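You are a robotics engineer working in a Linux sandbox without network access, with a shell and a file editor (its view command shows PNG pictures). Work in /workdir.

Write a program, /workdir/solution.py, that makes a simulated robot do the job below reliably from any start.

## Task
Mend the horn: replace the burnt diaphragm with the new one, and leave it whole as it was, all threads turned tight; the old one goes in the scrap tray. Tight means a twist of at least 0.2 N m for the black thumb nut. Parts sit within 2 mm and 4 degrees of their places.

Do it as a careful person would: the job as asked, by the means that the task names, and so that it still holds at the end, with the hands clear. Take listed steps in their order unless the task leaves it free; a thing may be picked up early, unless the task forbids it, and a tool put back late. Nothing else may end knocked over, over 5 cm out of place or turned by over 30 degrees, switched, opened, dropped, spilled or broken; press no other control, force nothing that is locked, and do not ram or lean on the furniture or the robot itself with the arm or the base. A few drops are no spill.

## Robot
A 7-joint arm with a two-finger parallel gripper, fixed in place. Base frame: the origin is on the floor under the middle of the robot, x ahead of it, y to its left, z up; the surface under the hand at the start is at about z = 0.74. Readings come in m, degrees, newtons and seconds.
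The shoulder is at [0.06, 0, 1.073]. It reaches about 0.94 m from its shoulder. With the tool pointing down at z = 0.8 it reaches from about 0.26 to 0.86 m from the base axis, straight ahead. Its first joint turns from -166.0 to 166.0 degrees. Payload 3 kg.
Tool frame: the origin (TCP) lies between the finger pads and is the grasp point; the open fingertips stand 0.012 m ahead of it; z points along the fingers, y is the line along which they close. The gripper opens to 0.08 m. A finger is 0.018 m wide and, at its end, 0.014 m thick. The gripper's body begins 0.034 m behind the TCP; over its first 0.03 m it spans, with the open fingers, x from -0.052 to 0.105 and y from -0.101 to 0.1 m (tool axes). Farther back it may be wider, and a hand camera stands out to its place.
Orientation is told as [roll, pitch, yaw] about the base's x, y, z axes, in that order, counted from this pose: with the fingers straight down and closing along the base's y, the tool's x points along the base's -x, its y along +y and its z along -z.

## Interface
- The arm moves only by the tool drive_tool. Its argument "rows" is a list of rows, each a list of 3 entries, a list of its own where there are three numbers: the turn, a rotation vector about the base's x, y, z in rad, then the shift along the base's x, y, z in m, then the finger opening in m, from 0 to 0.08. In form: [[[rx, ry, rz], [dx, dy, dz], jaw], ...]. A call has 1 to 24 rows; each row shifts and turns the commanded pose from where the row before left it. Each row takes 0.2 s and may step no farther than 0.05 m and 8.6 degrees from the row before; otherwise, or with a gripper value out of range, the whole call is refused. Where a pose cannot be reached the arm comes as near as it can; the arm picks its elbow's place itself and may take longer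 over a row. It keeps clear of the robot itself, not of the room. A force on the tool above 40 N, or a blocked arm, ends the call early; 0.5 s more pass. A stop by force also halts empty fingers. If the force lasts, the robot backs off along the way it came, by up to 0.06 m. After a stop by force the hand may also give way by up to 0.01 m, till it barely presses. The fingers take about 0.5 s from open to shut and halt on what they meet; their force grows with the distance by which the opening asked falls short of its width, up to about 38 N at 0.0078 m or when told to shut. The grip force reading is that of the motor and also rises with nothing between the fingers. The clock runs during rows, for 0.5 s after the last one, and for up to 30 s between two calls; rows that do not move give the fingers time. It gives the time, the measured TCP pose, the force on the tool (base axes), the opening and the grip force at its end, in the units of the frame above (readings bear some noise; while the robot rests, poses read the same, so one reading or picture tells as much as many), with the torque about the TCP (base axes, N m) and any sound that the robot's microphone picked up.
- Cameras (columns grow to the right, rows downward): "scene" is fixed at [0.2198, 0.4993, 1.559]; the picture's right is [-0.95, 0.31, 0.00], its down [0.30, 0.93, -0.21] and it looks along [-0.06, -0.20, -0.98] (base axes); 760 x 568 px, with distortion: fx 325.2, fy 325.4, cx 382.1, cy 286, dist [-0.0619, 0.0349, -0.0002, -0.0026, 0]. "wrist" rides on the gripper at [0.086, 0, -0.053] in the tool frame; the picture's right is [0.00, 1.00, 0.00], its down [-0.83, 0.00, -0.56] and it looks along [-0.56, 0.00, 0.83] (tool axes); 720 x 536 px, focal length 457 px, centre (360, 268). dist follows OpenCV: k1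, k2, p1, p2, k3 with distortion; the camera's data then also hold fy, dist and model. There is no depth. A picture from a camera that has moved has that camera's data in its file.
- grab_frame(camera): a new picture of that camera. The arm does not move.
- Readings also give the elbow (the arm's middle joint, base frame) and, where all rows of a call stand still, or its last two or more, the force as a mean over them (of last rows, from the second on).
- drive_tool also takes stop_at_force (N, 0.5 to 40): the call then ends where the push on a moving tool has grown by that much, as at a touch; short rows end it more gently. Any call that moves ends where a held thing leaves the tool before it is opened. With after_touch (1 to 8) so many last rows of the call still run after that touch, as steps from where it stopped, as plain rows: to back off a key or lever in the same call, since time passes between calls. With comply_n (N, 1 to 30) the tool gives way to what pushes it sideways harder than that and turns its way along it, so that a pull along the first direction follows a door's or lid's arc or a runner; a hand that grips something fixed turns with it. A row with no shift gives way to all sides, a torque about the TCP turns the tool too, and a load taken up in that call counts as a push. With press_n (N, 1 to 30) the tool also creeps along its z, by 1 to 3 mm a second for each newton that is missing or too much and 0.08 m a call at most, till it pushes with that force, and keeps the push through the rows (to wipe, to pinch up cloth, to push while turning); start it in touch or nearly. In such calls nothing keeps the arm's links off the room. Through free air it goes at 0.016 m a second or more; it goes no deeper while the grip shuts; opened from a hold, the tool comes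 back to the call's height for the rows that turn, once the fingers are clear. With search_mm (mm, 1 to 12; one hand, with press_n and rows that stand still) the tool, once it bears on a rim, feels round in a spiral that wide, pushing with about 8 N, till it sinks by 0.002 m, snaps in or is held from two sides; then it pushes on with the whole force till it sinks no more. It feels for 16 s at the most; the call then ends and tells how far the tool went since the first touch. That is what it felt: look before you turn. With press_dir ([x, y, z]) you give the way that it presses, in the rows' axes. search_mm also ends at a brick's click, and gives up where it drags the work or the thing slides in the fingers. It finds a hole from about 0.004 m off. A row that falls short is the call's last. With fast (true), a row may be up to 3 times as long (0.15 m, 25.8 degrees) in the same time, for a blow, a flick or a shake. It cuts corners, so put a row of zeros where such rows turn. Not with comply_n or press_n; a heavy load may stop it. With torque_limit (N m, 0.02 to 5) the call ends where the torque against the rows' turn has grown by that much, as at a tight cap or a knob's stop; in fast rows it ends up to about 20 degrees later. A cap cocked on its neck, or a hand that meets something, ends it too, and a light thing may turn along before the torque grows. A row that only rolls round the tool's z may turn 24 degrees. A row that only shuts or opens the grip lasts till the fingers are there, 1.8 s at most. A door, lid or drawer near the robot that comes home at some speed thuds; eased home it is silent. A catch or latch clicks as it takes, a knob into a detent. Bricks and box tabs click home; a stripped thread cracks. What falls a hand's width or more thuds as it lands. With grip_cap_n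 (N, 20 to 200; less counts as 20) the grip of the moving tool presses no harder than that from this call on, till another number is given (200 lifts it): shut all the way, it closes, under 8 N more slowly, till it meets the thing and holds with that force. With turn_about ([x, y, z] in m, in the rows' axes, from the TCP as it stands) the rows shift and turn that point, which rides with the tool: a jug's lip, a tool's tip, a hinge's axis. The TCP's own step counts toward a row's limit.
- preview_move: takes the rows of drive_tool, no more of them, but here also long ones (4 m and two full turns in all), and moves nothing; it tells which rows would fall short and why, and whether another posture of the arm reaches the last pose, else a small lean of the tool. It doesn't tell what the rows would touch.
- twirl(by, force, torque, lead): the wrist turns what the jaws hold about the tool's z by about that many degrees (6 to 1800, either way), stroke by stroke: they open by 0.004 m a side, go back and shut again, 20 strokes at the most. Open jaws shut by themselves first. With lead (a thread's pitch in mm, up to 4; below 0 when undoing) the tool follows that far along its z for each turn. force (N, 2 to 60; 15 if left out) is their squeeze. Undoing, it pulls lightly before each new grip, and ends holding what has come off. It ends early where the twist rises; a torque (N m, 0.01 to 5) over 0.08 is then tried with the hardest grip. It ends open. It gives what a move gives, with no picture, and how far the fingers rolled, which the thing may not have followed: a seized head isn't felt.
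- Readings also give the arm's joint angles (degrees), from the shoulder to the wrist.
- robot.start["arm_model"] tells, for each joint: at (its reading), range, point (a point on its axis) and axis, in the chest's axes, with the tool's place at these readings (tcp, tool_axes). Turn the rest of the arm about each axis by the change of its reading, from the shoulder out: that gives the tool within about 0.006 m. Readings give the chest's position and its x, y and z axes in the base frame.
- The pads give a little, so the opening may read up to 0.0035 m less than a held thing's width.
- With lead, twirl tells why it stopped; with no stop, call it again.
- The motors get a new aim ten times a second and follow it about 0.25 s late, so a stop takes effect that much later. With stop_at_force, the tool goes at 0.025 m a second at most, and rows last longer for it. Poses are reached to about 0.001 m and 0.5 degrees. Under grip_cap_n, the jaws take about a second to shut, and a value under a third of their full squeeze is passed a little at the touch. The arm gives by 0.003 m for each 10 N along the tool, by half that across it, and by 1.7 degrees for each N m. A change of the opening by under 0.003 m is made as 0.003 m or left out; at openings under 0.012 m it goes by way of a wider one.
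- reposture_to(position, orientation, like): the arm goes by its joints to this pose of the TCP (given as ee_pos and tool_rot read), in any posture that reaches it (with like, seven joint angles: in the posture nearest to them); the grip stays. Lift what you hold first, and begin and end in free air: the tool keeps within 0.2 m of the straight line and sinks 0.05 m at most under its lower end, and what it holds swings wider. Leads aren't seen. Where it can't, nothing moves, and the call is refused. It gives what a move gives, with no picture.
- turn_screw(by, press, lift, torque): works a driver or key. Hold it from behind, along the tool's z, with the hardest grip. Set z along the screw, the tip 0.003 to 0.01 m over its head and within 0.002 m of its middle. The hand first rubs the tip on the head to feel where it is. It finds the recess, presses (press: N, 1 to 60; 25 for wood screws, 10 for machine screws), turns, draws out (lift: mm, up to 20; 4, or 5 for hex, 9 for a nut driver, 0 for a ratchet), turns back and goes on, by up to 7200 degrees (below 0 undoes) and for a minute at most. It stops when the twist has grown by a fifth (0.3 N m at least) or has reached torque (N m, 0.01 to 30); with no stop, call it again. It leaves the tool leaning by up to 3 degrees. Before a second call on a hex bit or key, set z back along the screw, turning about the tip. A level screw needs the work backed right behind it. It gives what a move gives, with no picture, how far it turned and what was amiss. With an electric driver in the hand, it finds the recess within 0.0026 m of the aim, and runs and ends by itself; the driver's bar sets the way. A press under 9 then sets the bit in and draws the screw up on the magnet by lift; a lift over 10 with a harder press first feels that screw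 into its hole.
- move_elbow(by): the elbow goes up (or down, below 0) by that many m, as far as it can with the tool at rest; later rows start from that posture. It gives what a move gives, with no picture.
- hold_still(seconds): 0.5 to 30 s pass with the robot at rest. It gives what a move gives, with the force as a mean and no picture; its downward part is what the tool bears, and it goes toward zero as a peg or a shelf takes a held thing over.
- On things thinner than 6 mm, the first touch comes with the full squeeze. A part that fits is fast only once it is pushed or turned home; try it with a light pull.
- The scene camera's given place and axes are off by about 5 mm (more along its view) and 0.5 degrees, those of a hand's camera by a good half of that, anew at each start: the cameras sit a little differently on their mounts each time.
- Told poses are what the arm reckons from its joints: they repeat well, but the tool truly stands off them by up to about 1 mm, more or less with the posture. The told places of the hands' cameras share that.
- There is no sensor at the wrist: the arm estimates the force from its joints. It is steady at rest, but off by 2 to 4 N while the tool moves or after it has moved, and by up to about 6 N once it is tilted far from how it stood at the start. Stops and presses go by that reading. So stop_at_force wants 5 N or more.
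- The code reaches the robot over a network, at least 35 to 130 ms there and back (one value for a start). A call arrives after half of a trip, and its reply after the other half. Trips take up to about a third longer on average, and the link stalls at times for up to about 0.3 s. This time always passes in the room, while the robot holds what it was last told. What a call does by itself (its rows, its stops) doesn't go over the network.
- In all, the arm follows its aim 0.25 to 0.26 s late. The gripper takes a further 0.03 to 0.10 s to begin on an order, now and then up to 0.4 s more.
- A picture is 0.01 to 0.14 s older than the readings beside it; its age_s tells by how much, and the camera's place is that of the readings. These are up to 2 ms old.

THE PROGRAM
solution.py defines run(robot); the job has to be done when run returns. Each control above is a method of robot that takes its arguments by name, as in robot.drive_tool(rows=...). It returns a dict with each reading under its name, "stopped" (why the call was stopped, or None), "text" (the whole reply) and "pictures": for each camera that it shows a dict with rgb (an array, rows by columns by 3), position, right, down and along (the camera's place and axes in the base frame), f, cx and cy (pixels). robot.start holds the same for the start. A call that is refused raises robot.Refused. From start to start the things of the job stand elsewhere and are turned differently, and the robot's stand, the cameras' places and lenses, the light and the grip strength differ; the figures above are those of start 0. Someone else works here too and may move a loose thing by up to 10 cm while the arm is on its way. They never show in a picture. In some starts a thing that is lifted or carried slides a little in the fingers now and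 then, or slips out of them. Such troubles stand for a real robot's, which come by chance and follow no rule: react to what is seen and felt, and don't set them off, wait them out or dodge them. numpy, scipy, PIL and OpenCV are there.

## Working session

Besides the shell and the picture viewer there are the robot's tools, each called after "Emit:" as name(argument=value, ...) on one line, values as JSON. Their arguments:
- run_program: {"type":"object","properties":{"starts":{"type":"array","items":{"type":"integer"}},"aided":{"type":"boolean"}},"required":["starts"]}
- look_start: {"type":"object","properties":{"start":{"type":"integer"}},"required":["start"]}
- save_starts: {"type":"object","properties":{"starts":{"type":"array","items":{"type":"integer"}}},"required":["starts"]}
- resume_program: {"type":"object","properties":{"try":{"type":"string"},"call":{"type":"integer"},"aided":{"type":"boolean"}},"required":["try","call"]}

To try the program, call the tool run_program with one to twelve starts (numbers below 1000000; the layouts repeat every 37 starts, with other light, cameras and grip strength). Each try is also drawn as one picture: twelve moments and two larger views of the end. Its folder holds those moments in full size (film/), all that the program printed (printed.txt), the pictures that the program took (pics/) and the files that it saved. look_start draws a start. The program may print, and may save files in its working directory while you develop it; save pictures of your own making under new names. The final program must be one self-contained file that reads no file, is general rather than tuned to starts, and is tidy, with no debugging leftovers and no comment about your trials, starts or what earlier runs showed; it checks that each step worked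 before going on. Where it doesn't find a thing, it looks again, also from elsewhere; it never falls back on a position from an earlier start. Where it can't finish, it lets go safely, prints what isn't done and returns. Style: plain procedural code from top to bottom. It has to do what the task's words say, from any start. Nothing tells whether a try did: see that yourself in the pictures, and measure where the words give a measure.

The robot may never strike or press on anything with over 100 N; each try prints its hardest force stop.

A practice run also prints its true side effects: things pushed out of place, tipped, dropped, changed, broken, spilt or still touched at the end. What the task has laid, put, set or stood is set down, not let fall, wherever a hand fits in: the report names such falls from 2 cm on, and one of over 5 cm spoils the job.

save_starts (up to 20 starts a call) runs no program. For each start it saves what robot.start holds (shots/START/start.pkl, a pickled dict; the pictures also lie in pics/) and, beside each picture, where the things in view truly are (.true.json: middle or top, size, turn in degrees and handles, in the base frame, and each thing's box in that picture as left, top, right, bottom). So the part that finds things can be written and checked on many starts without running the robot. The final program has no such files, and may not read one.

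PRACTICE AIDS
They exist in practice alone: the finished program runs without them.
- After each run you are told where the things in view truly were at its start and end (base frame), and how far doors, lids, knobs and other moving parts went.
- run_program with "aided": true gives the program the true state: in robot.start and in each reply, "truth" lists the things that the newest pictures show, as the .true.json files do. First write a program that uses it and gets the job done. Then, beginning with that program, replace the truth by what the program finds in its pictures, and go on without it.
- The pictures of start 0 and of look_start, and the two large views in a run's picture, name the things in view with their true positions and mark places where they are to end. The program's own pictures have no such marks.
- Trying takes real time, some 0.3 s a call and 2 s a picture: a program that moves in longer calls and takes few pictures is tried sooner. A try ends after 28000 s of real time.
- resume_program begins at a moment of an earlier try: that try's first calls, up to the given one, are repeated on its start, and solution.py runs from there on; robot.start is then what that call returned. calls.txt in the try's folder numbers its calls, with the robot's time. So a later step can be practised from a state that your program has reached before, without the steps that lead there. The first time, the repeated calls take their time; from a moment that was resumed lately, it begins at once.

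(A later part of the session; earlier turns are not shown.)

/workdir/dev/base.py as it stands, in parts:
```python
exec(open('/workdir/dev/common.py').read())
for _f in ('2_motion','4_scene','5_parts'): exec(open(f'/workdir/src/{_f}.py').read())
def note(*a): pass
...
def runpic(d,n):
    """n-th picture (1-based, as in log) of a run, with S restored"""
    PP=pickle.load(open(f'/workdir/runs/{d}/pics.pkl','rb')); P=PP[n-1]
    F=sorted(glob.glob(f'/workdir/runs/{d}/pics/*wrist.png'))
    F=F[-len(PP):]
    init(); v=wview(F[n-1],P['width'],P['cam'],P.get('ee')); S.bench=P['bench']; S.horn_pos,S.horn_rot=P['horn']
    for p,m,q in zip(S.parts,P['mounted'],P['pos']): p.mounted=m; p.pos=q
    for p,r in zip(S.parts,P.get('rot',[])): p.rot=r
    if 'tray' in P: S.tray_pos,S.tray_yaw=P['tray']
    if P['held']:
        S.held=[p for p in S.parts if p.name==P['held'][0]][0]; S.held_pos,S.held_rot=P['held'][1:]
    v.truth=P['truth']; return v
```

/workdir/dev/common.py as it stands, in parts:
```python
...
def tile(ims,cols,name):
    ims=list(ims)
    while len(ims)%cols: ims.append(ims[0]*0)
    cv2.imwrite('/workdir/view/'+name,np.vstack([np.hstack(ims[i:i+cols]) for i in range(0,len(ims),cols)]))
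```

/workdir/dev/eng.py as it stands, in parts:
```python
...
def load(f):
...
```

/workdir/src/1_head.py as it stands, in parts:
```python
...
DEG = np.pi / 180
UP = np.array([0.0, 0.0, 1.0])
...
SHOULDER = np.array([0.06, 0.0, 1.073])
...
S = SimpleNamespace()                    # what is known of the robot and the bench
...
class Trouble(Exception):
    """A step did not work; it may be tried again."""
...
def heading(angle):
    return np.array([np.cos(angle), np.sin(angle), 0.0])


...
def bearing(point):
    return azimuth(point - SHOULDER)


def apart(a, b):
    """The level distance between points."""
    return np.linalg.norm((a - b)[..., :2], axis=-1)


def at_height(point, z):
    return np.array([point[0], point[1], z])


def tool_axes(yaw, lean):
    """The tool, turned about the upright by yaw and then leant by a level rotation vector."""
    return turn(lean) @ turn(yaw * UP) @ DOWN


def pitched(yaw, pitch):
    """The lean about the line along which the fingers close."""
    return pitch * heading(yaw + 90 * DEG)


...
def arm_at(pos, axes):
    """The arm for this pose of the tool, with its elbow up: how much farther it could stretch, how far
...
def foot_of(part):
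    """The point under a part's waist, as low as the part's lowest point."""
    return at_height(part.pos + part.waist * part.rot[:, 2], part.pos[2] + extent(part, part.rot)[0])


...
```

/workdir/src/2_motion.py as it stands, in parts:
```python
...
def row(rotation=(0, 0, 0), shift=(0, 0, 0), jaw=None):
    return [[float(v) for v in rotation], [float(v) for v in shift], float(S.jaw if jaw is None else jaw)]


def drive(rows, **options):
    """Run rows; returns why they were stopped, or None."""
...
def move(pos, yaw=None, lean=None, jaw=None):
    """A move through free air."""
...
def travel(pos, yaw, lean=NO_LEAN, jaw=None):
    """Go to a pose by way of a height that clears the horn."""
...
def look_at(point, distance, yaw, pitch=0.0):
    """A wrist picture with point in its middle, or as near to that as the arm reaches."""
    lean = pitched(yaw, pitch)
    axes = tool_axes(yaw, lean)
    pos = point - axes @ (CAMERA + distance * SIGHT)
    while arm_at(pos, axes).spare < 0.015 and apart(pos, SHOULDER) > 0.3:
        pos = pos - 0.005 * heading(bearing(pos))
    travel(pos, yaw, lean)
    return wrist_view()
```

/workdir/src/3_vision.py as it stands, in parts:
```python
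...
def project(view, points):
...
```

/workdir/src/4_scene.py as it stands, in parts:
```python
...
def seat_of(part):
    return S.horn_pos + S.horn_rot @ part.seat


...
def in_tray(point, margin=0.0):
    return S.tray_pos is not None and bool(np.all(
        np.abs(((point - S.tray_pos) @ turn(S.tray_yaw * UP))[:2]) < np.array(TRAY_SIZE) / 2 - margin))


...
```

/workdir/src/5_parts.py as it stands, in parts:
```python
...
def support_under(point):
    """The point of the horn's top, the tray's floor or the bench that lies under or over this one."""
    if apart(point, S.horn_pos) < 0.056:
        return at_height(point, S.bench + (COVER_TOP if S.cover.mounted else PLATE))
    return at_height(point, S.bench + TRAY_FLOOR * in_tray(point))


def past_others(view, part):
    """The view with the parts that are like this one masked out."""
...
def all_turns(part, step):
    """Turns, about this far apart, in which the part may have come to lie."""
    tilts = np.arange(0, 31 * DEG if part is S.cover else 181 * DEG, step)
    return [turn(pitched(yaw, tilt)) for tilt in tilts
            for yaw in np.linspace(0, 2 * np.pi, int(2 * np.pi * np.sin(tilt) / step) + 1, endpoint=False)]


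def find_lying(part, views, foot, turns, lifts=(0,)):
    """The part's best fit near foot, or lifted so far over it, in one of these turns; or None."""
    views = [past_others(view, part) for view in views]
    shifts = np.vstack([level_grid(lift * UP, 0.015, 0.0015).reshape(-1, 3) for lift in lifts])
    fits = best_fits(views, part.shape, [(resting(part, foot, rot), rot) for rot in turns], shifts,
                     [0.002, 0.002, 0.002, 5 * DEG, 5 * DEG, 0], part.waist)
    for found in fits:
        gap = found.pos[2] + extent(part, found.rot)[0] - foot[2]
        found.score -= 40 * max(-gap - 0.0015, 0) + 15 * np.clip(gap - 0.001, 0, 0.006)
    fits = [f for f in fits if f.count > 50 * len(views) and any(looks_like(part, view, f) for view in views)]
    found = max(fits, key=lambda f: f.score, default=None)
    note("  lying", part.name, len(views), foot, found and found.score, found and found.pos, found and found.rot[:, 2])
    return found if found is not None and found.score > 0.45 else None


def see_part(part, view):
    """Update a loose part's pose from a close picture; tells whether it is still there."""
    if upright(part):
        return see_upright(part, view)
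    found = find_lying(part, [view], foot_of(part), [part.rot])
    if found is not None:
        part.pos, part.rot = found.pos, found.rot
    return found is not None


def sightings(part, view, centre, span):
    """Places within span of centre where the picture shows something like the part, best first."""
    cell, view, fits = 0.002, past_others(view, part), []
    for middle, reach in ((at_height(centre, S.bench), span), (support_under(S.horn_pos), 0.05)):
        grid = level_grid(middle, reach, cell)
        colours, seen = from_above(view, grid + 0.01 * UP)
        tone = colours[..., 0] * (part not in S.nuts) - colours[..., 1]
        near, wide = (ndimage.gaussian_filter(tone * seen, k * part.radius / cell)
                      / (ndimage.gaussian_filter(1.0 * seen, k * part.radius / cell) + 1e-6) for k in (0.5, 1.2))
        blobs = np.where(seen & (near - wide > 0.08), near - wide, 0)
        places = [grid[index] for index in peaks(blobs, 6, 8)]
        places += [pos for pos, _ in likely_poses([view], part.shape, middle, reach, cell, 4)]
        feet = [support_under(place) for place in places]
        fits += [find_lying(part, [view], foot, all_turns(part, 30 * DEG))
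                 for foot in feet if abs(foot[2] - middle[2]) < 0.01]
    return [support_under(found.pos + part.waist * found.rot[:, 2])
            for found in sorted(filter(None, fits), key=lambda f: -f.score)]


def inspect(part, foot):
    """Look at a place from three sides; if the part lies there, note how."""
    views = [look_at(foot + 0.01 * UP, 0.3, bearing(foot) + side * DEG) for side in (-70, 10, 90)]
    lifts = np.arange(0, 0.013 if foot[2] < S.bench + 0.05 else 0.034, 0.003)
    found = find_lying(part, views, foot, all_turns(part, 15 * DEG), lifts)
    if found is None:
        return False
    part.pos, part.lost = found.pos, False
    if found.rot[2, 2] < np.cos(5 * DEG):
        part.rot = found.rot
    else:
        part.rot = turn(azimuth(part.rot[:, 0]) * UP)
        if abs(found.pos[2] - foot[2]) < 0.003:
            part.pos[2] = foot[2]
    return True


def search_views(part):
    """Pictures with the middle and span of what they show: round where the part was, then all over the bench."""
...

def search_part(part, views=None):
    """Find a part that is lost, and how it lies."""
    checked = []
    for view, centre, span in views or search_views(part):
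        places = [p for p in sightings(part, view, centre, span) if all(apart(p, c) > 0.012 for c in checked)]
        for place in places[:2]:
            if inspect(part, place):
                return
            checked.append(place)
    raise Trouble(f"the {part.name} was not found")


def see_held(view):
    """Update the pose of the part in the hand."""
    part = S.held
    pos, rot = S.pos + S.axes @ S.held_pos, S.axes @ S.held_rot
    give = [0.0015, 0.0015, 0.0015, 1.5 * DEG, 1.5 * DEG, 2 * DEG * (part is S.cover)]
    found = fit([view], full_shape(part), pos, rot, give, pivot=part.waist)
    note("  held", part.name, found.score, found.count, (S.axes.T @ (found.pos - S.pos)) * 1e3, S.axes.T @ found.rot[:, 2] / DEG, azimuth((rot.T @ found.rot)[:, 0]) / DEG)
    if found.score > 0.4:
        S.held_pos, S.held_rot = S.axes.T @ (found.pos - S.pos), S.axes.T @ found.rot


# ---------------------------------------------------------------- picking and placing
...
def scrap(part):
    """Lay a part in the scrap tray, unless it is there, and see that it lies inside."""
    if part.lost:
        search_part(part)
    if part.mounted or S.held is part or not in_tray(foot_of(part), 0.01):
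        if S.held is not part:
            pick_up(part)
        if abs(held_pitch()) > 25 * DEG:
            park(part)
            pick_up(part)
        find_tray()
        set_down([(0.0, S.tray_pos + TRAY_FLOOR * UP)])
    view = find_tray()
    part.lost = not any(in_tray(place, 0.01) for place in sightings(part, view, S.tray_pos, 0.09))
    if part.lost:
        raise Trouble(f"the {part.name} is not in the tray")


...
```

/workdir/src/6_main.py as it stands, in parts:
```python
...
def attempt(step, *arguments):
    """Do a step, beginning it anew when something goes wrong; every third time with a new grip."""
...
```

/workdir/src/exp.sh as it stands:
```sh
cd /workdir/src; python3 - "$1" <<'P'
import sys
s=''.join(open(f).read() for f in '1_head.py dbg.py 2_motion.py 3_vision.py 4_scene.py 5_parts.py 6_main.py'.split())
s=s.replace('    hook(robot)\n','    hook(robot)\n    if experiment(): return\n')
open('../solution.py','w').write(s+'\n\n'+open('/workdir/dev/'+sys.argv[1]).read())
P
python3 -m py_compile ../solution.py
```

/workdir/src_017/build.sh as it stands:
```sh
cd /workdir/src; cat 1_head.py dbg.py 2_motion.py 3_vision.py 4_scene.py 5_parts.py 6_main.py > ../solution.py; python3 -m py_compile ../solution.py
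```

View /workdir/view/fp.png

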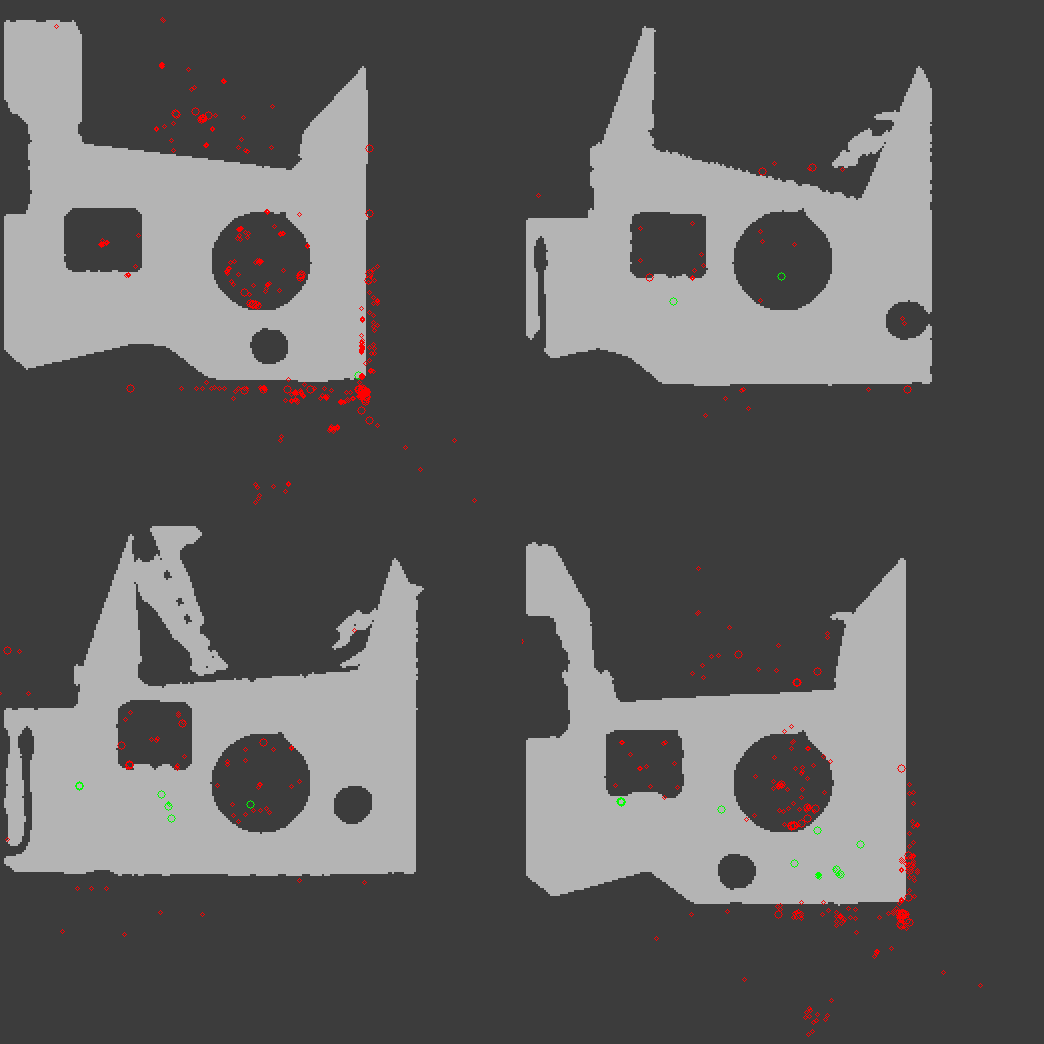

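```bash
cd /workdir; sed -n 1494,1512p runs/024_start104/log.txt | cut -c1-330; echo; sed -n 876,905p runs/024_start104/log.txt | cut -c1-330
```

```text
   drive 12 {} t1583.5 p[0.6317, 0.32, 0.9438] r[-0.1, 0.1, 126.7] F[-0.7, -1.3, 0.3] T[0.28, -0.07, 0.14] w0.0401 g0 J[20, 26, 10, 101, -5, 52, -93]  
    PIC 175 held None
      truth horn[0.506, 0.569, 0.801] y-2 t0; diap[0.506, 0.569, 0.841] y-63 t0; cove[0.506, 0.569, 0.854] y-2 t0; nut[0.508, 0.615, 0.862] y-68 t0; nut[0.466, 0.548, 0.862] y-141 t0; nut[0.582, 0.385, 0.753] y-107 t90; burn[0.229, 0.602, 0.753] y-30 t0;
  lying thumb nut 3 [0.5821, 0.386, 0.7398] 0.7236 [0.5899, 0.3829, 0.7534] [-0.9518, 0.3065, -0.0103]
 pick thumb nut [0.5899, 0.3829, 0.7534] [-0.9518, 0.3065, -0.0103] -53.7 -8 2.021
   drive 12 {} t1588.5 p[0.6028, 0.3572, 0.9336] r[-4.2, -2.1, 47.0] F[0.9, -1.6, 0.1] T[0.08, 0.11, 0.14] w0.0401 g0 J[35, 24, -2, 106, -3, 46, -10]  
   drive 10 {} t1591.1 p[0.5782, 0.3867, 0.9242] r[0.3, -7.8, -17.8] F[-0.3, -0.3, 2.2] T[0.07, 0.12, 0.11] w0.0401 g0 J[51, 25, -14, 108, 0, 42, 56]  
   drive 3 {} t1592.2 p[0.5779, 0.3863, 0.8698] r[-0.3, -8.1, -17.6] F[-0.9, -1.1, 0.2] T[0.21, -0.13, 0.15] w0.0401 g0 J[51, 30, -13, 109, 0, 36, 56]  
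   drive 16 {'stop_at_force': 9} t1596.0 p[0.5777, 0.3864, 0.8079] r[-0.3, -8.1, -17.6] F[0.0, -2.8, 0.4] T[0.31, -0.03, 0.29] w0.0401 g0 J[49, 37, -12, 108, 1, 30, 56]  
    PIC 176 held None
      truth horn[0.506, 0.569, 0.801] y-2 t0; diap[0.506, 0.569, 0.841] y-63 t0; cove[0.506, 0.569, 0.854] y-2 t0; nut[0.508, 0.615, 0.862] y-68 t0; nut[0.466, 0.548, 0.862] y-141 t0; nut[0.663, 0.448, 0.748] y-160 t180; tray[0.23, 0.601, 0.752] y0 t0;
  lying thumb nut 1 [0.5798, 0.3861, 0.7405] 0.1819 [0.5786, 0.3868, 0.754] [-0.9403, 0.3371, -0.0461]
 TROUBLE the thumb nut does not stay where it was seen
   drive 5 {} t1597.7 p[0.5775, 0.3871, 0.9252] r[-0.3, -8.1, -17.6] F[-0.7, -1.1, -0.1] T[0.16, -0.02, 0.18] w0.0401 g0 J[51, 25, -14, 108, -1, 42, 57]  
   drive 9 {} t1600.0 p[0.5173, 0.3302, 1.036] r[0.1, 9.9, 35.7] F[-0.9, -0.3, 2.0] T[0.09, -0.06, 0.07] w0.0401 g0 J[42, 10, -6, 108, 1, 70, 0]  
    PIC 177 held None
      truth horn[0.506, 0.569, 0.801] y-2 t0; diap[0.506, 0.569, 0.841] y-63 t0; cove[0.506, 0.569, 0.854] y-2 t0; nut[0.508, 0.615, 0.862] y-68 t0; nut[0.466, 0.548, 0.862] y-141 t0; nut[0.663, 0.448, 0.748] y-160 t180;
  lying thumb nut 1 [0.6559, 0.4429, 0.7398] 0.8517 [0.6636, 0.4486, 0.7554] [-0.0072, 0.0034, -1.0]
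  lying thumb nut 1 [0.7299, 0.2989, 0.7398] 0.7614 [0.7367, 0.3018, 0.7474] [0.7995, 0.008, 0.6006]

   drive 2 {} t1055.5 p[0.1859, 0.5286, 0.7578] r[0.1, -21.7, 96.6] F[1.6, -3.7, -0.5] T[0.51, 0.19, 0.22] w0.0401 g0 J[56, 36, 17, 136, 2, -10, -29]  
   drive 3 {} t1057.1 p[0.1861, 0.5287, 0.7582] r[-0.3, -22.1, 96.8] F[-0.8, -2.9, 0.1] T[0.38, -0.22, 0.1] w0.0241 g37 J[56, 36, 17, 136, 2, -11, -29]  
   drive 4 {'stop_at_force': 15} t1058.5 p[0.186, 0.5288, 0.7705] r[-0.3, -22.1, 96.8] F[1.8, -2.7, -0.9] T[0.26, 0.28, 0.29] w0.0241 g37 J[56, 33, 18, 137, 2, -10, -29]  
 set down thumb nut [0.579, 0.3928, 0.7398] -60 52 -105.5 0.7964
   drive 7 {} t1060.8 p[0.1863, 0.5281, 0.924] r[0.0, -22.0, 96.5] F[0.3, -2.1, -1.0] T[0.19, 0.08, 0.19] w0.0241 g36 J[40, 9, 35, 141, 14, 10, -34]  
   drive 13 {} t1063.9 p[0.4603, 0.4722, 0.9245] r[31.7, 23.8, 24.1] F[-0.6, -1.0, 1.6] T[-0.04, -0.01, 0.06] w0.0241 g37 J[21, 30, 21, 102, 29, 63, 6]  
   drive 7 {} t1065.9 p[0.5884, 0.3887, 0.9249] r[-0.3, 52.0, -22.7] F[-0.7, -0.2, -1.1] T[0.12, 0.24, 0.12] w0.0241 g36 J[17, 53, 11, 64, 28, 99, 46]  
   drive 3 {} t1067.2 p[0.5892, 0.389, 0.8697] r[0.1, 52.2, -22.4] F[-0.3, -3.3, 0.9] T[0.09, 0.06, -0.16] w0.0241 g37 J[18, 58, 11, 63, 27, 96, 43]  
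   drive 16 {'stop_at_force': 9} t1071.0 p[0.589, 0.3893, 0.8088] r[0.1, 52.3, -22.4] F[0.5, -1.3, -1.1] T[0.05, 0.31, 0.12] w0.0241 g37 J[18, 64, 11, 59, 27, 93, 41]  
    PIC 76 held thumb nut
      truth horn[0.506, 0.569, 0.801] y-2 t0; diap[0.506, 0.569, 0.841] y-63 t0; cove[0.506, 0.569, 0.854] y-2 t0; nut[0.508, 0.615, 0.862] y-68 t0; nut[0.466, 0.548, 0.862] y-141 t0; nut[0.58, 0.394, 0.804] y116 t106; tray[0.23, 0.601, 0.752] y0 t0;
  held thumb nut 0.8052 86 [-1.9527, 0.0809, 3.2189] [22.0066, 0.2943, 52.9002] -5.438e-05
   drive 2 {} t1072.0 p[0.59, 0.3879, 0.7901] r[-0.1, 51.8, -22.6] F[-1.6, -1.7, -0.3] T[0.05, 0.15, -0.11] w0.0241 g37 J[19, 66, 10, 58, 26, 92, 41]  
   drive 2 {} t1073.1 p[0.59, 0.3879, 0.7902] r[-0.1, 51.8, -22.6] F[-1.5, -2.0, -0.1] T[0.06, 0.13, -0.12] w0.0241 g37 J[19, 66, 10, 58, 26, 92, 41]  
   drive 2 {} t1074.0 p[0.5889, 0.3883, 0.7901] r[-0.1, 51.8, -22.6] F[-1.1, -2.8, -0.9] T[0.18, 0.28, -0.16] w0.0241 g37 J[19, 66, 11, 59, 26, 92, 41]  
   drive 2 {} t1075.4 p[0.5902, 0.389, 0.7893] r[0.3, 51.7, -22.5] F[-1.3, -1.5, -1.3] T[0.02, 0.14, 0.02] w0.0241 g37 J[19, 66, 11, 59, 26, 91, 41]  
   drive 2 {} t1076.4 p[0.5896, 0.3881, 0.7904] r[0.3, 51.7, -22.5] F[-1.6, -1.6, -0.8] T[0.15, 0.09, -0.03] w0.0241 g37 J[18, 66, 11, 59, 26, 91, 40]  
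   drive 10 {'stop_at_force': 6} t1079.1 p[0.5895, 0.3879, 0.7594] r[0.3, 51.7, -22.5] F[-0.5, -3.2, -0.1] T[0.1, 0.31, -0.1] w0.0241 g37 J[19, 70, 10, 56, 26, 90, 40] stopped in row 10: the force on the tool changed by as much as was asked; the commanded pose now lies on the row's line, as far along as the tool got 
  touch True [-0.1442, -0.3665, -0.515]
   drive 2 {} t1080.3 p[0.5895, 0.3879, 0.7593] r[0.3, 51.7, -22.5] F[0.0, -2.6, -1.4] T[0.12, 0.31, -0.11] w0.0363 g0 J[19, 70, 10, 56, 26, 90, 40]  
   drive 3 {} t1081.5 p[0.5894, 0.3882, 0.8093] r[0.3, 51.7, -22.5] F[-0.2, -1.3, -0.4] T[0.02, 0.28, 0.08] w0.0363 g0 J[18, 64, 11, 61, 26, 92, 41]  
   drive 4 {} t1082.8 p[0.5892, 0.3883, 0.9255] r[0.3, 51.7, -22.5] F[0.4, -2.2, 0.0] T[-0.03, 0.25, 0.04] w0.0363 g0 J[17, 52, 12, 64, 28, 98, 45]  
   drive 12 {} t1085.8 p[0.5173, 0.3353, 1.0357] r[0.0, 10.4, 36.4] F[-0.4, -1.7, 1.7] T[0.17, -0.02, -0.1] w0.0363 g0 J[22, 11, 14, 107, -2, 71, 2]  
    PIC 77 held None
      truth horn[0.506, 0.569, 0.801] y-2 t0; diap[0.506, 0.569, 0.841] y-63 t0; cove[0.506, 0.569, 0.854] y-2 t0; nut[0.508, 0.615, 0.862] y-68 t0; nut[0.466, 0.548, 0.862] y-141 t0; nut[0.582, 0.385, 0.753] y-107 t90;
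  lying thumb nut 1 [0.7304, 0.3028, 0.7398] 0.7291 [0.7369, 0.2879, 0.7472] [0.8002, 0.0109, 0.5997]
  lying thumb nut 1 [0.7324, 0.2788, 0.7398] 0.4887 [0.7533, 0.2807, 0.7594] [-0.8185, 0.2136, -0.5333]
  lying thumb nut 1 [0.5764, 0.3848, 0.7398] 0.5916 [0.5859, 0.3928, 0.7488] [-0.5585, -0.6913, 0.4584]
  lying thumb nut 1 [0.7584, 0.4248, 0.7398] 0.7278 [0.7545, 0.4265, 0.7475] [0.8139, -0.0228, 0.5806]
  lying thumb nut 1 [0.7544, 0.6148, 0.7398] 0.6753 [0.7524, 0.5986, 0.7601] [-0.7932, 0.1256, -0.5959]
```

```bash
cd /workdir; cat dev/ed.py; cat > /tmp/e.py <<'E'
import sys; sys.path.insert(0,'/workdir/dev')
from ed import *
f='/workdir/src/5_parts.py'
s=open(f).read()
def rep(a,b):
    global s
    assert s.count(a)==1,(s.count(a),a)
    s=s.replace(a,b)
rep('''    """The part's best fit near foot, or lifted so far over it, in one of these turns; or None."""''',
    '''    """The part's best fit near foot, or lifted so far over it, in one of these turns; None if it is poor."""''')
rep("return found if found is not None and found.score > 0.45 else None","return found if found is not None and found.score > least else None")
rep("def find_lying(part, views, foot, turns, lifts=(0,)):","def find_lying(part, views, foot, turns, least, lifts=(0,)):")
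rep("find_lying(part, [view], foot_of(part), [part.rot])","find_lying(part, [view], foot_of(part), [part.rot], 0.45)")
rep('''    """Places within span of centre where the picture shows something like the part, best first."""
    cell, view, fits = 0.002, past_others(view, part), []''','''    """Places within span of centre where the picture shows something like the part, each with a merit.

    What stands out where the bench was bare has the greater merit.
    """
    cell, view, seen_at = 0.002, past_others(view, part), []''')
rep('''        feet = [support_under(place) for place in places]
        fits += [find_lying(part, [view], foot, all_turns(part, 30 * DEG))
                 for foot in feet if abs(foot[2] - middle[2]) < 0.01]
    return [support_under(found.pos + part.waist * found.rot[:, 2])
            for found in sorted(filter(None, fits), key=lambda f: -f.score)]
''','''        for foot in map(support_under, places):
            if abs(foot[2] - middle[2]) < 0.01 and 0.28 < apart(foot, SHOULDER) < 1.0:
                found = find_lying(part, [view], foot, all_turns(part, 30 * DEG), 0.35)
                if found is not None:
                    place = support_under(found.pos + part.waist * found.rot[:, 2])
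                    bare = np.count_nonzero(S.bare[apart(S.grid, place) < 0.015]) * S.cell ** 2 / (np.pi * 0.015 ** 2)
                    seen_at.append((found.score + 0.4 * (bare > 0.9), place))
    return seen_at
''')
rep("find_lying(part, views, foot, all_turns(part, 15 * DEG), lifts)","find_lying(part, views, foot, all_turns(part, 15 * DEG), 0.56, lifts)")
a=s.index('def search_part'); b=s.index('def see_held')
s=s[:a]+'''def search_part(part, views=None):
    """Find a part that is lost, and how it lies; doubtful sightings are looked into last."""
    doubtful, checked = [], []

    def found_at(seen_at, most):
        most += len(checked)
        for _, place in sorted(seen_at, key=lambda sighting: -sighting[0]):
            if len(checked) < most and all(apart(place, other) > 0.012 for other in checked):
                checked.append(place)
                if inspect(part, place):
                    return True
        return False

    for view, centre, span in views or search_views(part):
        seen_at = sightings(part, view, centre, span)
        if found_at([sighting for sighting in seen_at if sighting[0] > 0.78], 3):
            return
        doubtful += seen_at
    if not found_at(doubtful, 12):
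        raise Trouble(f"the {part.name} was not found")


'''+s[b:]
rep("any(in_tray(place, 0.01) for place in sightings(part, view, S.tray_pos, 0.09))","any(merit > 0.5 and in_tray(place, 0.01) for merit, place in sightings(part, view, S.tray_pos, 0.09))")
open(f,'w').write(s)
f='/workdir/src/2_motion.py'
s=open(f).read()
rep('''    while arm_at(pos, axes).spare < 0.015 and apart(pos, SHOULDER) > 0.3:
        pos = pos - 0.005 * heading(bearing(pos))
''','''    while arm_at(pos, axes).spare < 0.015 and apart(pos, SHOULDER) > 0.33:
        pos = pos - 0.005 * heading(bearing(pos))
    pos = pos + max(0.33 - apart(pos, SHOULDER), 0) * heading(bearing(pos))
''')
open(f,'w').write(s)
E
python3 /tmp/e.py; sh src/build.sh
cat > dev/t13.py <<'E'
exec(open('/workdir/dev/base.py').read())
ims=[]
for d,n in [('024_start104',77),('024_start104',83),('024_start104',193),('024_start103',58),('024_start103',65),('024_start103',43),('024_start102',13),('024_start104',175)]:
    v=runpic(d,n)
    st=pickle.load(open(sorted(glob.glob('/workdir/runs/'+d+'/state_*.pkl'),key=lambda f:int(f.split('_')[-1][:-4]))[1],'rb'))['S']
    S.grid,S.bare,S.cell=st['grid'],st['bare'],st['cell']
    T=[t for t in v.truth if 'nut' in t['name']]
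    c=[np.array(t['centre']) for t in T]
    known=[seat_of(p) if p.mounted else p.pos for p in S.nuts]
    for k in range(3):
        pass
    k=2 if d!='024_start102' else 0
    if (d,n)==('024_start103',43): k=1
    part=S.nuts[k]; part.lost=True
    t=time.time(); R=sightings(part,v,at_height(part.pos,S.bench),0.25)
    print(d,n,'%.1fs'%(time.time()-t),[('%.2f'%m,'T' if any(apart(p,q)<0.015 for q in c) else '') for m,p in sorted(R,key=lambda r:-r[0])])
    q=min(c,key=lambda q:apart(q,part.pos)); u,w=project(v,q[None])[0].astype(int)
    im=np.pad(v.rgb[:,:,::-1],((60,60),(60,60),(0,0)))[w+20:w+100,u+20:u+100]; ims.append(cv2.resize(im,None,fx=3,fy=3,interpolation=cv2.INTER_CUBIC))
tile(ims,4,'side.png')
E
python3 dev/t13.py
```

```text
def sub(p,a,b):
    p='/workdir/'+p; s=open(p).read(); assert s.count(a)==1,(p,s.count(a),a); open(p,'w').write(s.replace(a,b))
def between(p,a,b,new):
    p='/workdir/'+p; s=open(p).read(); i=s.index(a); j=s.index(b,i) if b else len(s); open(p,'w').write(s[:i]+new+s[j:])
024_start104 77 1.3s [('1.05', ''), ('0.97', ''), ('0.96', ''), ('0.91', ''), ('0.87', ''), ('0.87', ''), ('0.85', ''), ('0.71', ''), ('0.59', ''), ('0.58', ''), ('0.58', '')]
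024_start104 83 1.8s [('1.27', ''), ('1.22', ''), ('0.97', ''), ('0.93', ''), ('0.83', ''), ('0.71', ''), ('0.64', ''), ('0.57', ''), ('0.54', ''), ('0.46', ''), ('0.40', '')]
024_start104 193 1.8s [('1.12', ''), ('1.12', ''), ('0.95', ''), ('0.71', ''), ('0.60', ''), ('0.58', ''), ('0.58', ''), ('0.58', ''), ('0.48', ''), ('0.47', ''), ('0.41', ''), ('0.39', '')]
024_start103 58 1.3s [('0.92', 'T'), ('0.91', 'T'), ('0.74', ''), ('0.71', ''), ('0.64', ''), ('0.63', ''), ('0.62', ''), ('0.53', ''), ('0.50', '')]
024_start103 65 2.0s [('0.90', 'T'), ('0.90', 'T'), ('0.68', ''), ('0.61', ''), ('0.61', ''), ('0.61', ''), ('0.57', ''), ('0.57', ''), ('0.55', ''), ('0.54', ''), ('0.51', ''), ('0.47', ''), ('0.44', ''), ('0.44', ''), ('0.39', '')]
024_start103 43 1.7s [('1.06', 'T'), ('0.64', ''), ('0.60', ''), ('0.55', ''), ('0.52', ''), ('0.49', ''), ('0.48', ''), ('0.48', ''), ('0.47', ''), ('0.46', '')]
024_start102 13 1.3s [('0.84', ''), ('0.83', ''), ('0.82', 'T'), ('0.82', 'T'), ('0.64', ''), ('0.63', ''), ('0.53', ''), ('0.49', ''), ('0.44', ''), ('0.39', '')]
024_start104 175 1.3s [('0.63', ''), ('0.56', ''), ('0.56', ''), ('0.56', ''), ('0.54', ''), ('0.54', ''), ('0.54', ''), ('0.53', ''), ('0.51', ''), ('0.46', ''), ('0.41', '')]Traceback (most recent call last):
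  File "/workdir/dev/t13.py", line 18, in <module>
    im=np.pad(v.rgb[:,:,::-1],((60,60),(60,60),(0,0)))[w+20:w+100,u+20:u+100]; ims.append(cv2.resize(im,None,fx=3,fy=3,interpolation=cv2.INTER_CUBIC))
                                                                                          ~~~~~~~~~~^^^^^^^^^^^^^^^^^^^^^^^^^^^^^^^^^^^^^^^^^^^^^^^^^
cv2.error: OpenCV(4.12.0) /io/opencv/modules/imgproc/src/resize.cpp:4208: error: (-215:Assertion failed) !ssize.empty() in function 'resize'
```

View /workdir/view/side.png

```text
The path /workdir/view/side.png does not exist. Please provide a valid path.
```

```bash
cd /workdir; ls runs/024_start104/pics/*wrist.png | wc -l; ls runs/024_start104/pics | sed -n '1,8p;$p'; python3 -c "
import pickle;print(len(pickle.load(open('runs/024_start104/pics.pkl','rb'))))"; ls runs/024_start101/pics/*wrist.png | wc -l; du -sh runs; df -h . | tail -1
```

```text
220
000_scene.json
000_scene.png
000_wrist.json
000_wrist.png
003_wrist.json
003_wrist.png
007_wrist.json
007_wrist.png
991_wrist.png
219
853
1.9G	runs
/dev/vda        252G  3.4G   78G   5% /
```

```bash
cd /workdir; sed -i "s|F=sorted(glob.glob(f'/workdir/runs/{d}/pics/\*wrist.png'))|F=sorted(glob.glob(f'/workdir/runs/{d}/pics/*wrist.png'),key=lambda f:int(f.split('/')[-1].split('_')[0]))|" dev/base.py; python3 dev/t13.py
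```

```text
024_start104 77 1.9s [('0.99', 'T'), ('0.98', 'T'), ('0.73', ''), ('0.73', ''), ('0.68', ''), ('0.63', ''), ('0.61', ''), ('0.54', ''), ('0.53', ''), ('0.49', ''), ('0.49', ''), ('0.38', '')]
024_start104 83 1.4s [('0.88', 'T'), ('0.88', 'T'), ('0.71', ''), ('0.69', ''), ('0.55', ''), ('0.54', ''), ('0.54', ''), ('0.47', ''), ('0.47', ''), ('0.46', ''), ('0.37', '')]
024_start104 193 1.9s [('0.86', 'T'), ('0.84', 'T'), ('0.67', ''), ('0.61', ''), ('0.60', ''), ('0.58', ''), ('0.58', ''), ('0.50', ''), ('0.50', ''), ('0.47', ''), ('0.47', ''), ('0.41', ''), ('0.35', '')]
024_start103 58 1.3s [('0.92', 'T'), ('0.91', 'T'), ('0.74', ''), ('0.71', ''), ('0.64', ''), ('0.63', ''), ('0.62', ''), ('0.53', ''), ('0.50', '')]
024_start103 65 2.0s [('0.90', 'T'), ('0.90', 'T'), ('0.68', ''), ('0.61', ''), ('0.61', ''), ('0.61', ''), ('0.57', ''), ('0.57', ''), ('0.55', ''), ('0.54', ''), ('0.51', ''), ('0.47', ''), ('0.44', ''), ('0.44', ''), ('0.39', '')]
024_start103 43 1.8s [('1.06', 'T'), ('0.64', ''), ('0.60', ''), ('0.55', ''), ('0.52', ''), ('0.49', ''), ('0.48', ''), ('0.48', ''), ('0.47', ''), ('0.46', '')]
024_start102 13 1.3s [('0.84', ''), ('0.83', ''), ('0.82', 'T'), ('0.82', 'T'), ('0.64', ''), ('0.63', ''), ('0.53', ''), ('0.49', ''), ('0.44', ''), ('0.39', '')]
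024_start104 175 1.2s [('1.17', 'T'), ('1.16', 'T'), ('0.68', ''), ('0.61', ''), ('0.59', ''), ('0.55', ''), ('0.53', ''), ('0.42', ''), ('0.36', '')]
```

View /workdir/view/side.png

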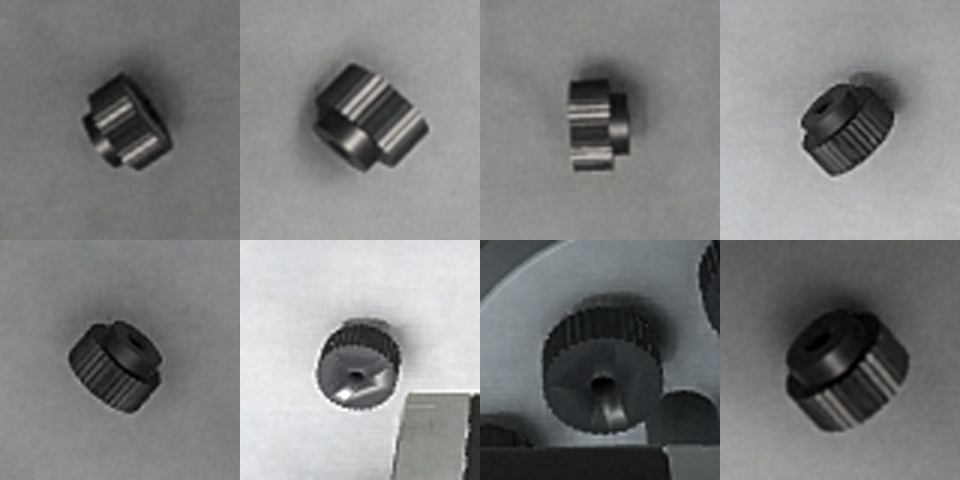

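```bash
cd /workdir; cat > dev/x5.py <<'E'
def experiment():
    attempt(survey)
    part=S.new
    b=bearing(part.pos)
    # push the ring away with shut fingers, along +y/outward
    best=None
    for dist in (0.1,0.09,0.08,0.07,0.06,0.05,0.04,0.03,0.02):
        for side in (0,20,40,60):
            d=heading(b+side*DEG); goal=part.pos+dist*d
            if not S.bare[apart(S.grid,goal+0.02*d)<0.01].all(): continue
            yaw=b; 
            for pitch in (-20,-26,-32,-36):
                end=goal-(0.029+0.012)*d+0.016*UP
                if arm_at(end,tool_axes(yaw,pitched(yaw,pitch*DEG))).spare>0.002:
                    if best is None or apart(goal,SHOULDER)>best[0]: best=(apart(goal,SHOULDER),dist,d,pitch*DEG)
    note('push',best,part.pos,apart(part.pos,SHOULDER))
    _,dist,d,pitch=best
    start=part.pos-(0.029+0.025)*d+0.018*UP
    travel(start+0.03*UP,b,pitched(b,pitch),0.0); move(start)
    n=int((dist+0.013)/0.005); drive([row(shift=d*0.005)]*n,stop_at_force=15)
    move(S.pos+0.05*UP-0.02*d)
    part.lost=True
    note('== pushed',0)
    attempt(take_upright,part)
    note('== done',0)
    attempt(withdraw)
    return True
E
sh src/exp.sh x5.py; python3 - <<'E'
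import json,glob,numpy as np
for f in sorted(glob.glob('/workdir/shots/*/pics/000_scene.true.json'),key=lambda f:int(f.split('/')[3])):
    T=json.load(open(f)); T=T if isinstance(T,list) else T.get('things',T)
    d={t['name']:t.get('centre') for t in T}
    p=d.get('diaphragm'); h=d.get('horn driver')
    if p: print(f.split('/')[3],'ring r %.3f'%np.hypot(p[0]-.06,p[1]),'horn r %.3f'%np.hypot(h[0]-.06,h[1]),end=' | ')
E
```

```text
0 ring r 0.792 horn r 0.616 | 1 ring r 0.753 horn r 0.702 | 2 ring r 0.570 horn r 0.757 | 3 ring r 0.591 horn r 0.718 | 4 ring r 0.717 horn r 0.562 | 5 ring r 0.858 horn r 0.656 | 6 ring r 0.794 horn r 0.704 | 7 ring r 0.749 horn r 0.658 | 8 ring r 0.828 horn r 0.764 | 9 ring r 0.844 horn r 0.718 | 10 ring r 0.833 horn r 0.686 | 11 ring r 0.766 horn r 0.594 | 12 ring r 0.798 horn r 0.706 | 13 ring r 0.825 horn r 0.654 | 14 ring r 0.803 horn r 0.664 | 15 ring r 0.839 horn r 0.754 | 16 ring r 0.411 horn r 0.651 | 17 ring r 0.518 horn r 0.648 | 18 ring r 0.709 horn r 0.583 | 19 ring r 0.589 horn r 0.682 | 20 ring r 0.635 horn r 0.760 | 21 ring r 0.687 horn r 0.504 | 22 ring r 0.852 horn r 0.765 | 23 ring r 0.830 horn r 0.732 | 24 ring r 0.799 horn r 0.734 | 25 ring r 0.801 horn r 0.706 | 26 ring r 0.711 horn r 0.656 | 27 ring r 0.566 horn r 0.673 | 28 ring r 0.868 horn r 0.759 | 29 ring r 0.842 horn r 0.740 | 30 ring r 0.527 horn r 0.724 | 31 ring r 0.842 horn r 0.748 | 32 ring r 0.704 horn r 0.608 | 33 ring r 0.704 horn r 0.526 | 34 ring r 0.698 horn r 0.684 | 35 ring r 0.779 horn r 0.558 | 36 ring r 0.713 horn r 0.612 | 
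```

Emit:
run_program(starts=[116,119,120,133], aided=true)

```text
start 116: the program crashed; ended at 63 s after 33 calls; force stops 0; side effects: hd nut1 is still touched; picture: runs/025_start116/film.png
truly, at the start (base frame, m): horn driver middle [0.535, 0.451, 0.801], turned 52.0 degrees; diaphragm middle [0.754, 0.505, 0.749], turned 65.0 degrees; driver cover middle [0.536, 0.451, 0.854], turned 52.0 degrees; black thumb nut middle [0.499, 0.48, 0.862], turned 52.0 degrees; black thumb nut middle [0.529, 0.405, 0.862], turned 52.0 degrees; black thumb nut middle [0.578, 0.468, 0.862], turned 52.0 degrees; scrap tray top [0.33, 0.55, 0.744], turned 0.0 degrees
truly, at the end (base frame, m): horn driver middle [0.535, 0.451, 0.801], turned 52.0 degrees; diaphragm middle [0.754, 0.505, 0.749], turned 65.0 degrees; driver cover middle [0.536, 0.451, 0.854], turned 52.0 degrees; black thumb nut middle [0.499, 0.48, 0.862], turned 52.0 degrees; black thumb nut middle [0.578, 0.468, 0.862], turned 52.0 degrees; scrap tray top [0.33, 0.55, 0.744], turned 0.0 degrees; horn driver leaflet middle [0.596, 0.779, 0.873], turned 16.0 degrees; scrap tray middle [0.33, 0.55, 0.752], turned 0.0 degrees
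Traceback (most recent call last):
  File "solution.py", line 1482, in run
    if experiment(): return
       ~~~~~~~~~~^^
  File "solution.py", line 1522, in experiment
    travel(start+0.03*UP,b,pitched(b,pitch),0.0); move(start)
    ~~~~~~^^^^^^^^^^^^^^^^^^^^^^^^^^^^^^^^^^^^^^
  File "solution.py", line 315, in travel
    lower_to(pos)
    ~~~~~~~~^^^^^
  File "solution.py", line 281, in lower_to
    raise Trouble("the hand met something on its way down")
<run_path>.Trouble: the hand met something on its way down

start 119: the program crashed; ended at 258 s after 117 calls; force stops 0; side effects: none; picture: runs/025_start119/film.png
truly, at the start (base frame, m): horn driver middle [0.562, 0.575, 0.801], turned 19.0 degrees; diaphragm middle [0.733, 0.481, 0.749], turned -79.0 degrees; driver cover middle [0.562, 0.575, 0.854], turned 19.0 degrees; black thumb nut middle [0.547, 0.618, 0.862], turned 19.0 degrees; black thumb nut middle [0.532, 0.54, 0.862], turned 19.0 degrees; black thumb nut middle [0.608, 0.567, 0.862], turned 19.0 degrees; scrap tray top [0.28, 0.65, 0.744], turned 0.0 degrees
truly, at the end (base frame, m): horn driver middle [0.562, 0.575, 0.801], turned 19.0 degrees; diaphragm middle [0.784, 0.555, 0.749], turned -79.0 degrees; driver cover middle [0.562, 0.575, 0.854], turned 19.0 degrees; black thumb nut middle [0.547, 0.618, 0.862], turned 19.0 degrees; black thumb nut middle [0.532, 0.54, 0.862], turned 19.0 degrees; black thumb nut middle [0.608, 0.567, 0.862], turned 19.0 degrees; scrap tray top [0.28, 0.65, 0.744], turned 0.0 degrees
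Setback: the hand cannot get at the new diaphragm.
Setback: the hand cannot get at the new diaphragm.
Setback: the hand cannot get at the new diaphragm.
Setback: the hand cannot get at the new diaphragm.
Setback: the hand cannot get at the new diaphragm.
Setback: the hand cannot get at the new diaphragm.
Setback: the hand cannot get at the new diaphragm.
Setback: the hand cannot get at the new diaphragm.
Setback: the hand cannot get at the new diaphragm.
Traceback (most recent call last):
  File "solution.py", line 1482, in run
    if experiment(): return
       ~~~~~~~~~~^^
  File "solution.py", line 1527, in experiment
    attempt(take_upright,part)
    ~~~~~~~^^^^^^^^^^^^^^^^^^^
  File "solution.py", line 1461, in attempt
    raise Trouble("a step keeps failing")
<run_path>.Trouble: a step keeps failing

start 120: the program ran to its end; ended at 162 s after 97 calls; force stops 0; side effects: none; picture: runs/025_start120/film.png
truly, at the start (base frame, m): horn driver middle [0.464, 0.593, 0.801], turned -1.0 degrees; diaphragm middle [0.686, 0.566, 0.749], turned -78.0 degrees; driver cover middle [0.464, 0.593, 0.854], turned -1.0 degrees; black thumb nut middle [0.465, 0.639, 0.862], turned -1.0 degrees; black thumb nut middle [0.423, 0.571, 0.862], turned -1.0 degrees; black thumb nut middle [0.503, 0.57, 0.862], turned -1.0 degrees; scrap tray top [0.23, 0.7, 0.744], turned 0.0 degrees; scrap tray middle [0.23, 0.7, 0.752], turned 0.0 degrees; blue lead middle [-0.05, 0.564, 0.743]; blue plug middle [-0.026, 0.689, 0.747], turned 0.0 degrees; blue plug middle [-0.074, 0.689, 0.747], turned 0.0 degrees
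truly, at the end (base frame, m): horn driver middle [0.464, 0.594, 0.801], turned 0.0 degrees; diaphragm middle [0.136, 0.565, 0.749], turned -90.0 degrees; driver cover middle [0.464, 0.594, 0.854], turned 0.0 degrees; black thumb nut middle [0.465, 0.64, 0.862], turned 0.0 degrees; black thumb nut middle [0.424, 0.572, 0.862], turned 0.0 degrees; black thumb nut middle [0.504, 0.571, 0.862], turned 0.0 degrees; scrap tray top [0.23, 0.7, 0.744], turned 0.0 degrees; scrap tray middle [0.23, 0.7, 0.752], turned 0.0 degrees; blue lead middle [-0.05, 0.564, 0.743]; blue plug middle [-0.026, 0.689, 0.747], turned 0.0 degrees; blue plug middle [-0.074, 0.689, 0.747], turned 0.0 degrees; test speaker middle [-0.05, 0.835, 0.786], turned 0.0 degrees; yellow plug middle [-0.156, 0.689, 0.747], turned 0.0 degrees

start 133: the program crashed; ended at 2140 s after 1035 calls; force stops 0; side effects: none; picture: runs/025_start133/film.png
truly, at the start (base frame, m): horn driver middle [0.546, 0.592, 0.801], turned -21.0 degrees; diaphragm middle [0.737, 0.517, 0.749], turned -8.0 degrees; driver cover middle [0.546, 0.591, 0.854], turned -21.0 degrees; black thumb nut middle [0.562, 0.635, 0.862], turned -21.0 degrees; black thumb nut middle [0.5, 0.584, 0.862], turned -21.0 degrees; black thumb nut middle [0.575, 0.556, 0.862], turned -21.0 degrees; scrap tray top [0.28, 0.65, 0.744], turned 0.0 degrees; blue lead middle [0.0, 0.514, 0.743]; blue plug middle [0.024, 0.638, 0.747], turned 0.0 degrees; blue plug middle [-0.024, 0.639, 0.747], turned 0.0 degrees; test speaker middle [0.0, 0.785, 0.786], turned 0.0 degrees; scrap tray middle [0.28, 0.65, 0.752], turned 0.0 degrees
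truly, at the end (base frame, m): diaphragm middle [0.774, 0.571, 0.749], turned -10.0 degrees
Setback: the new diaphragm does not stay where it was seen.
Setback: the new diaphragm does not stay where it was seen.
Setback: the new diaphragm does not stay where it was seen.
Setback: the fingertips did not come down on the new diaphragm.
Setback: the fingertips did not come down on the new diaphragm.
Setback: the new diaphragm does not stay where it was seen.
Setback: the fingertips did not come down on the new diaphragm.
Setback: the new diaphragm does not stay where it was seen.
Setback: the new diaphragm does not stay where it was seen.
Traceback (most recent call last):
  File "solution.py", line 1482, in run
    if experiment(): return
       ~~~~~~~~~~^^
  File "solution.py", line 1527, in experiment
    attempt(take_upright,part)
    ~~~~~~~^^^^^^^^^^^^^^^^^^^
  File "solution.py", line 1461, in attempt
    raise Trouble("a step keeps failing")
<run_path>.Trouble: a step keeps failing
```

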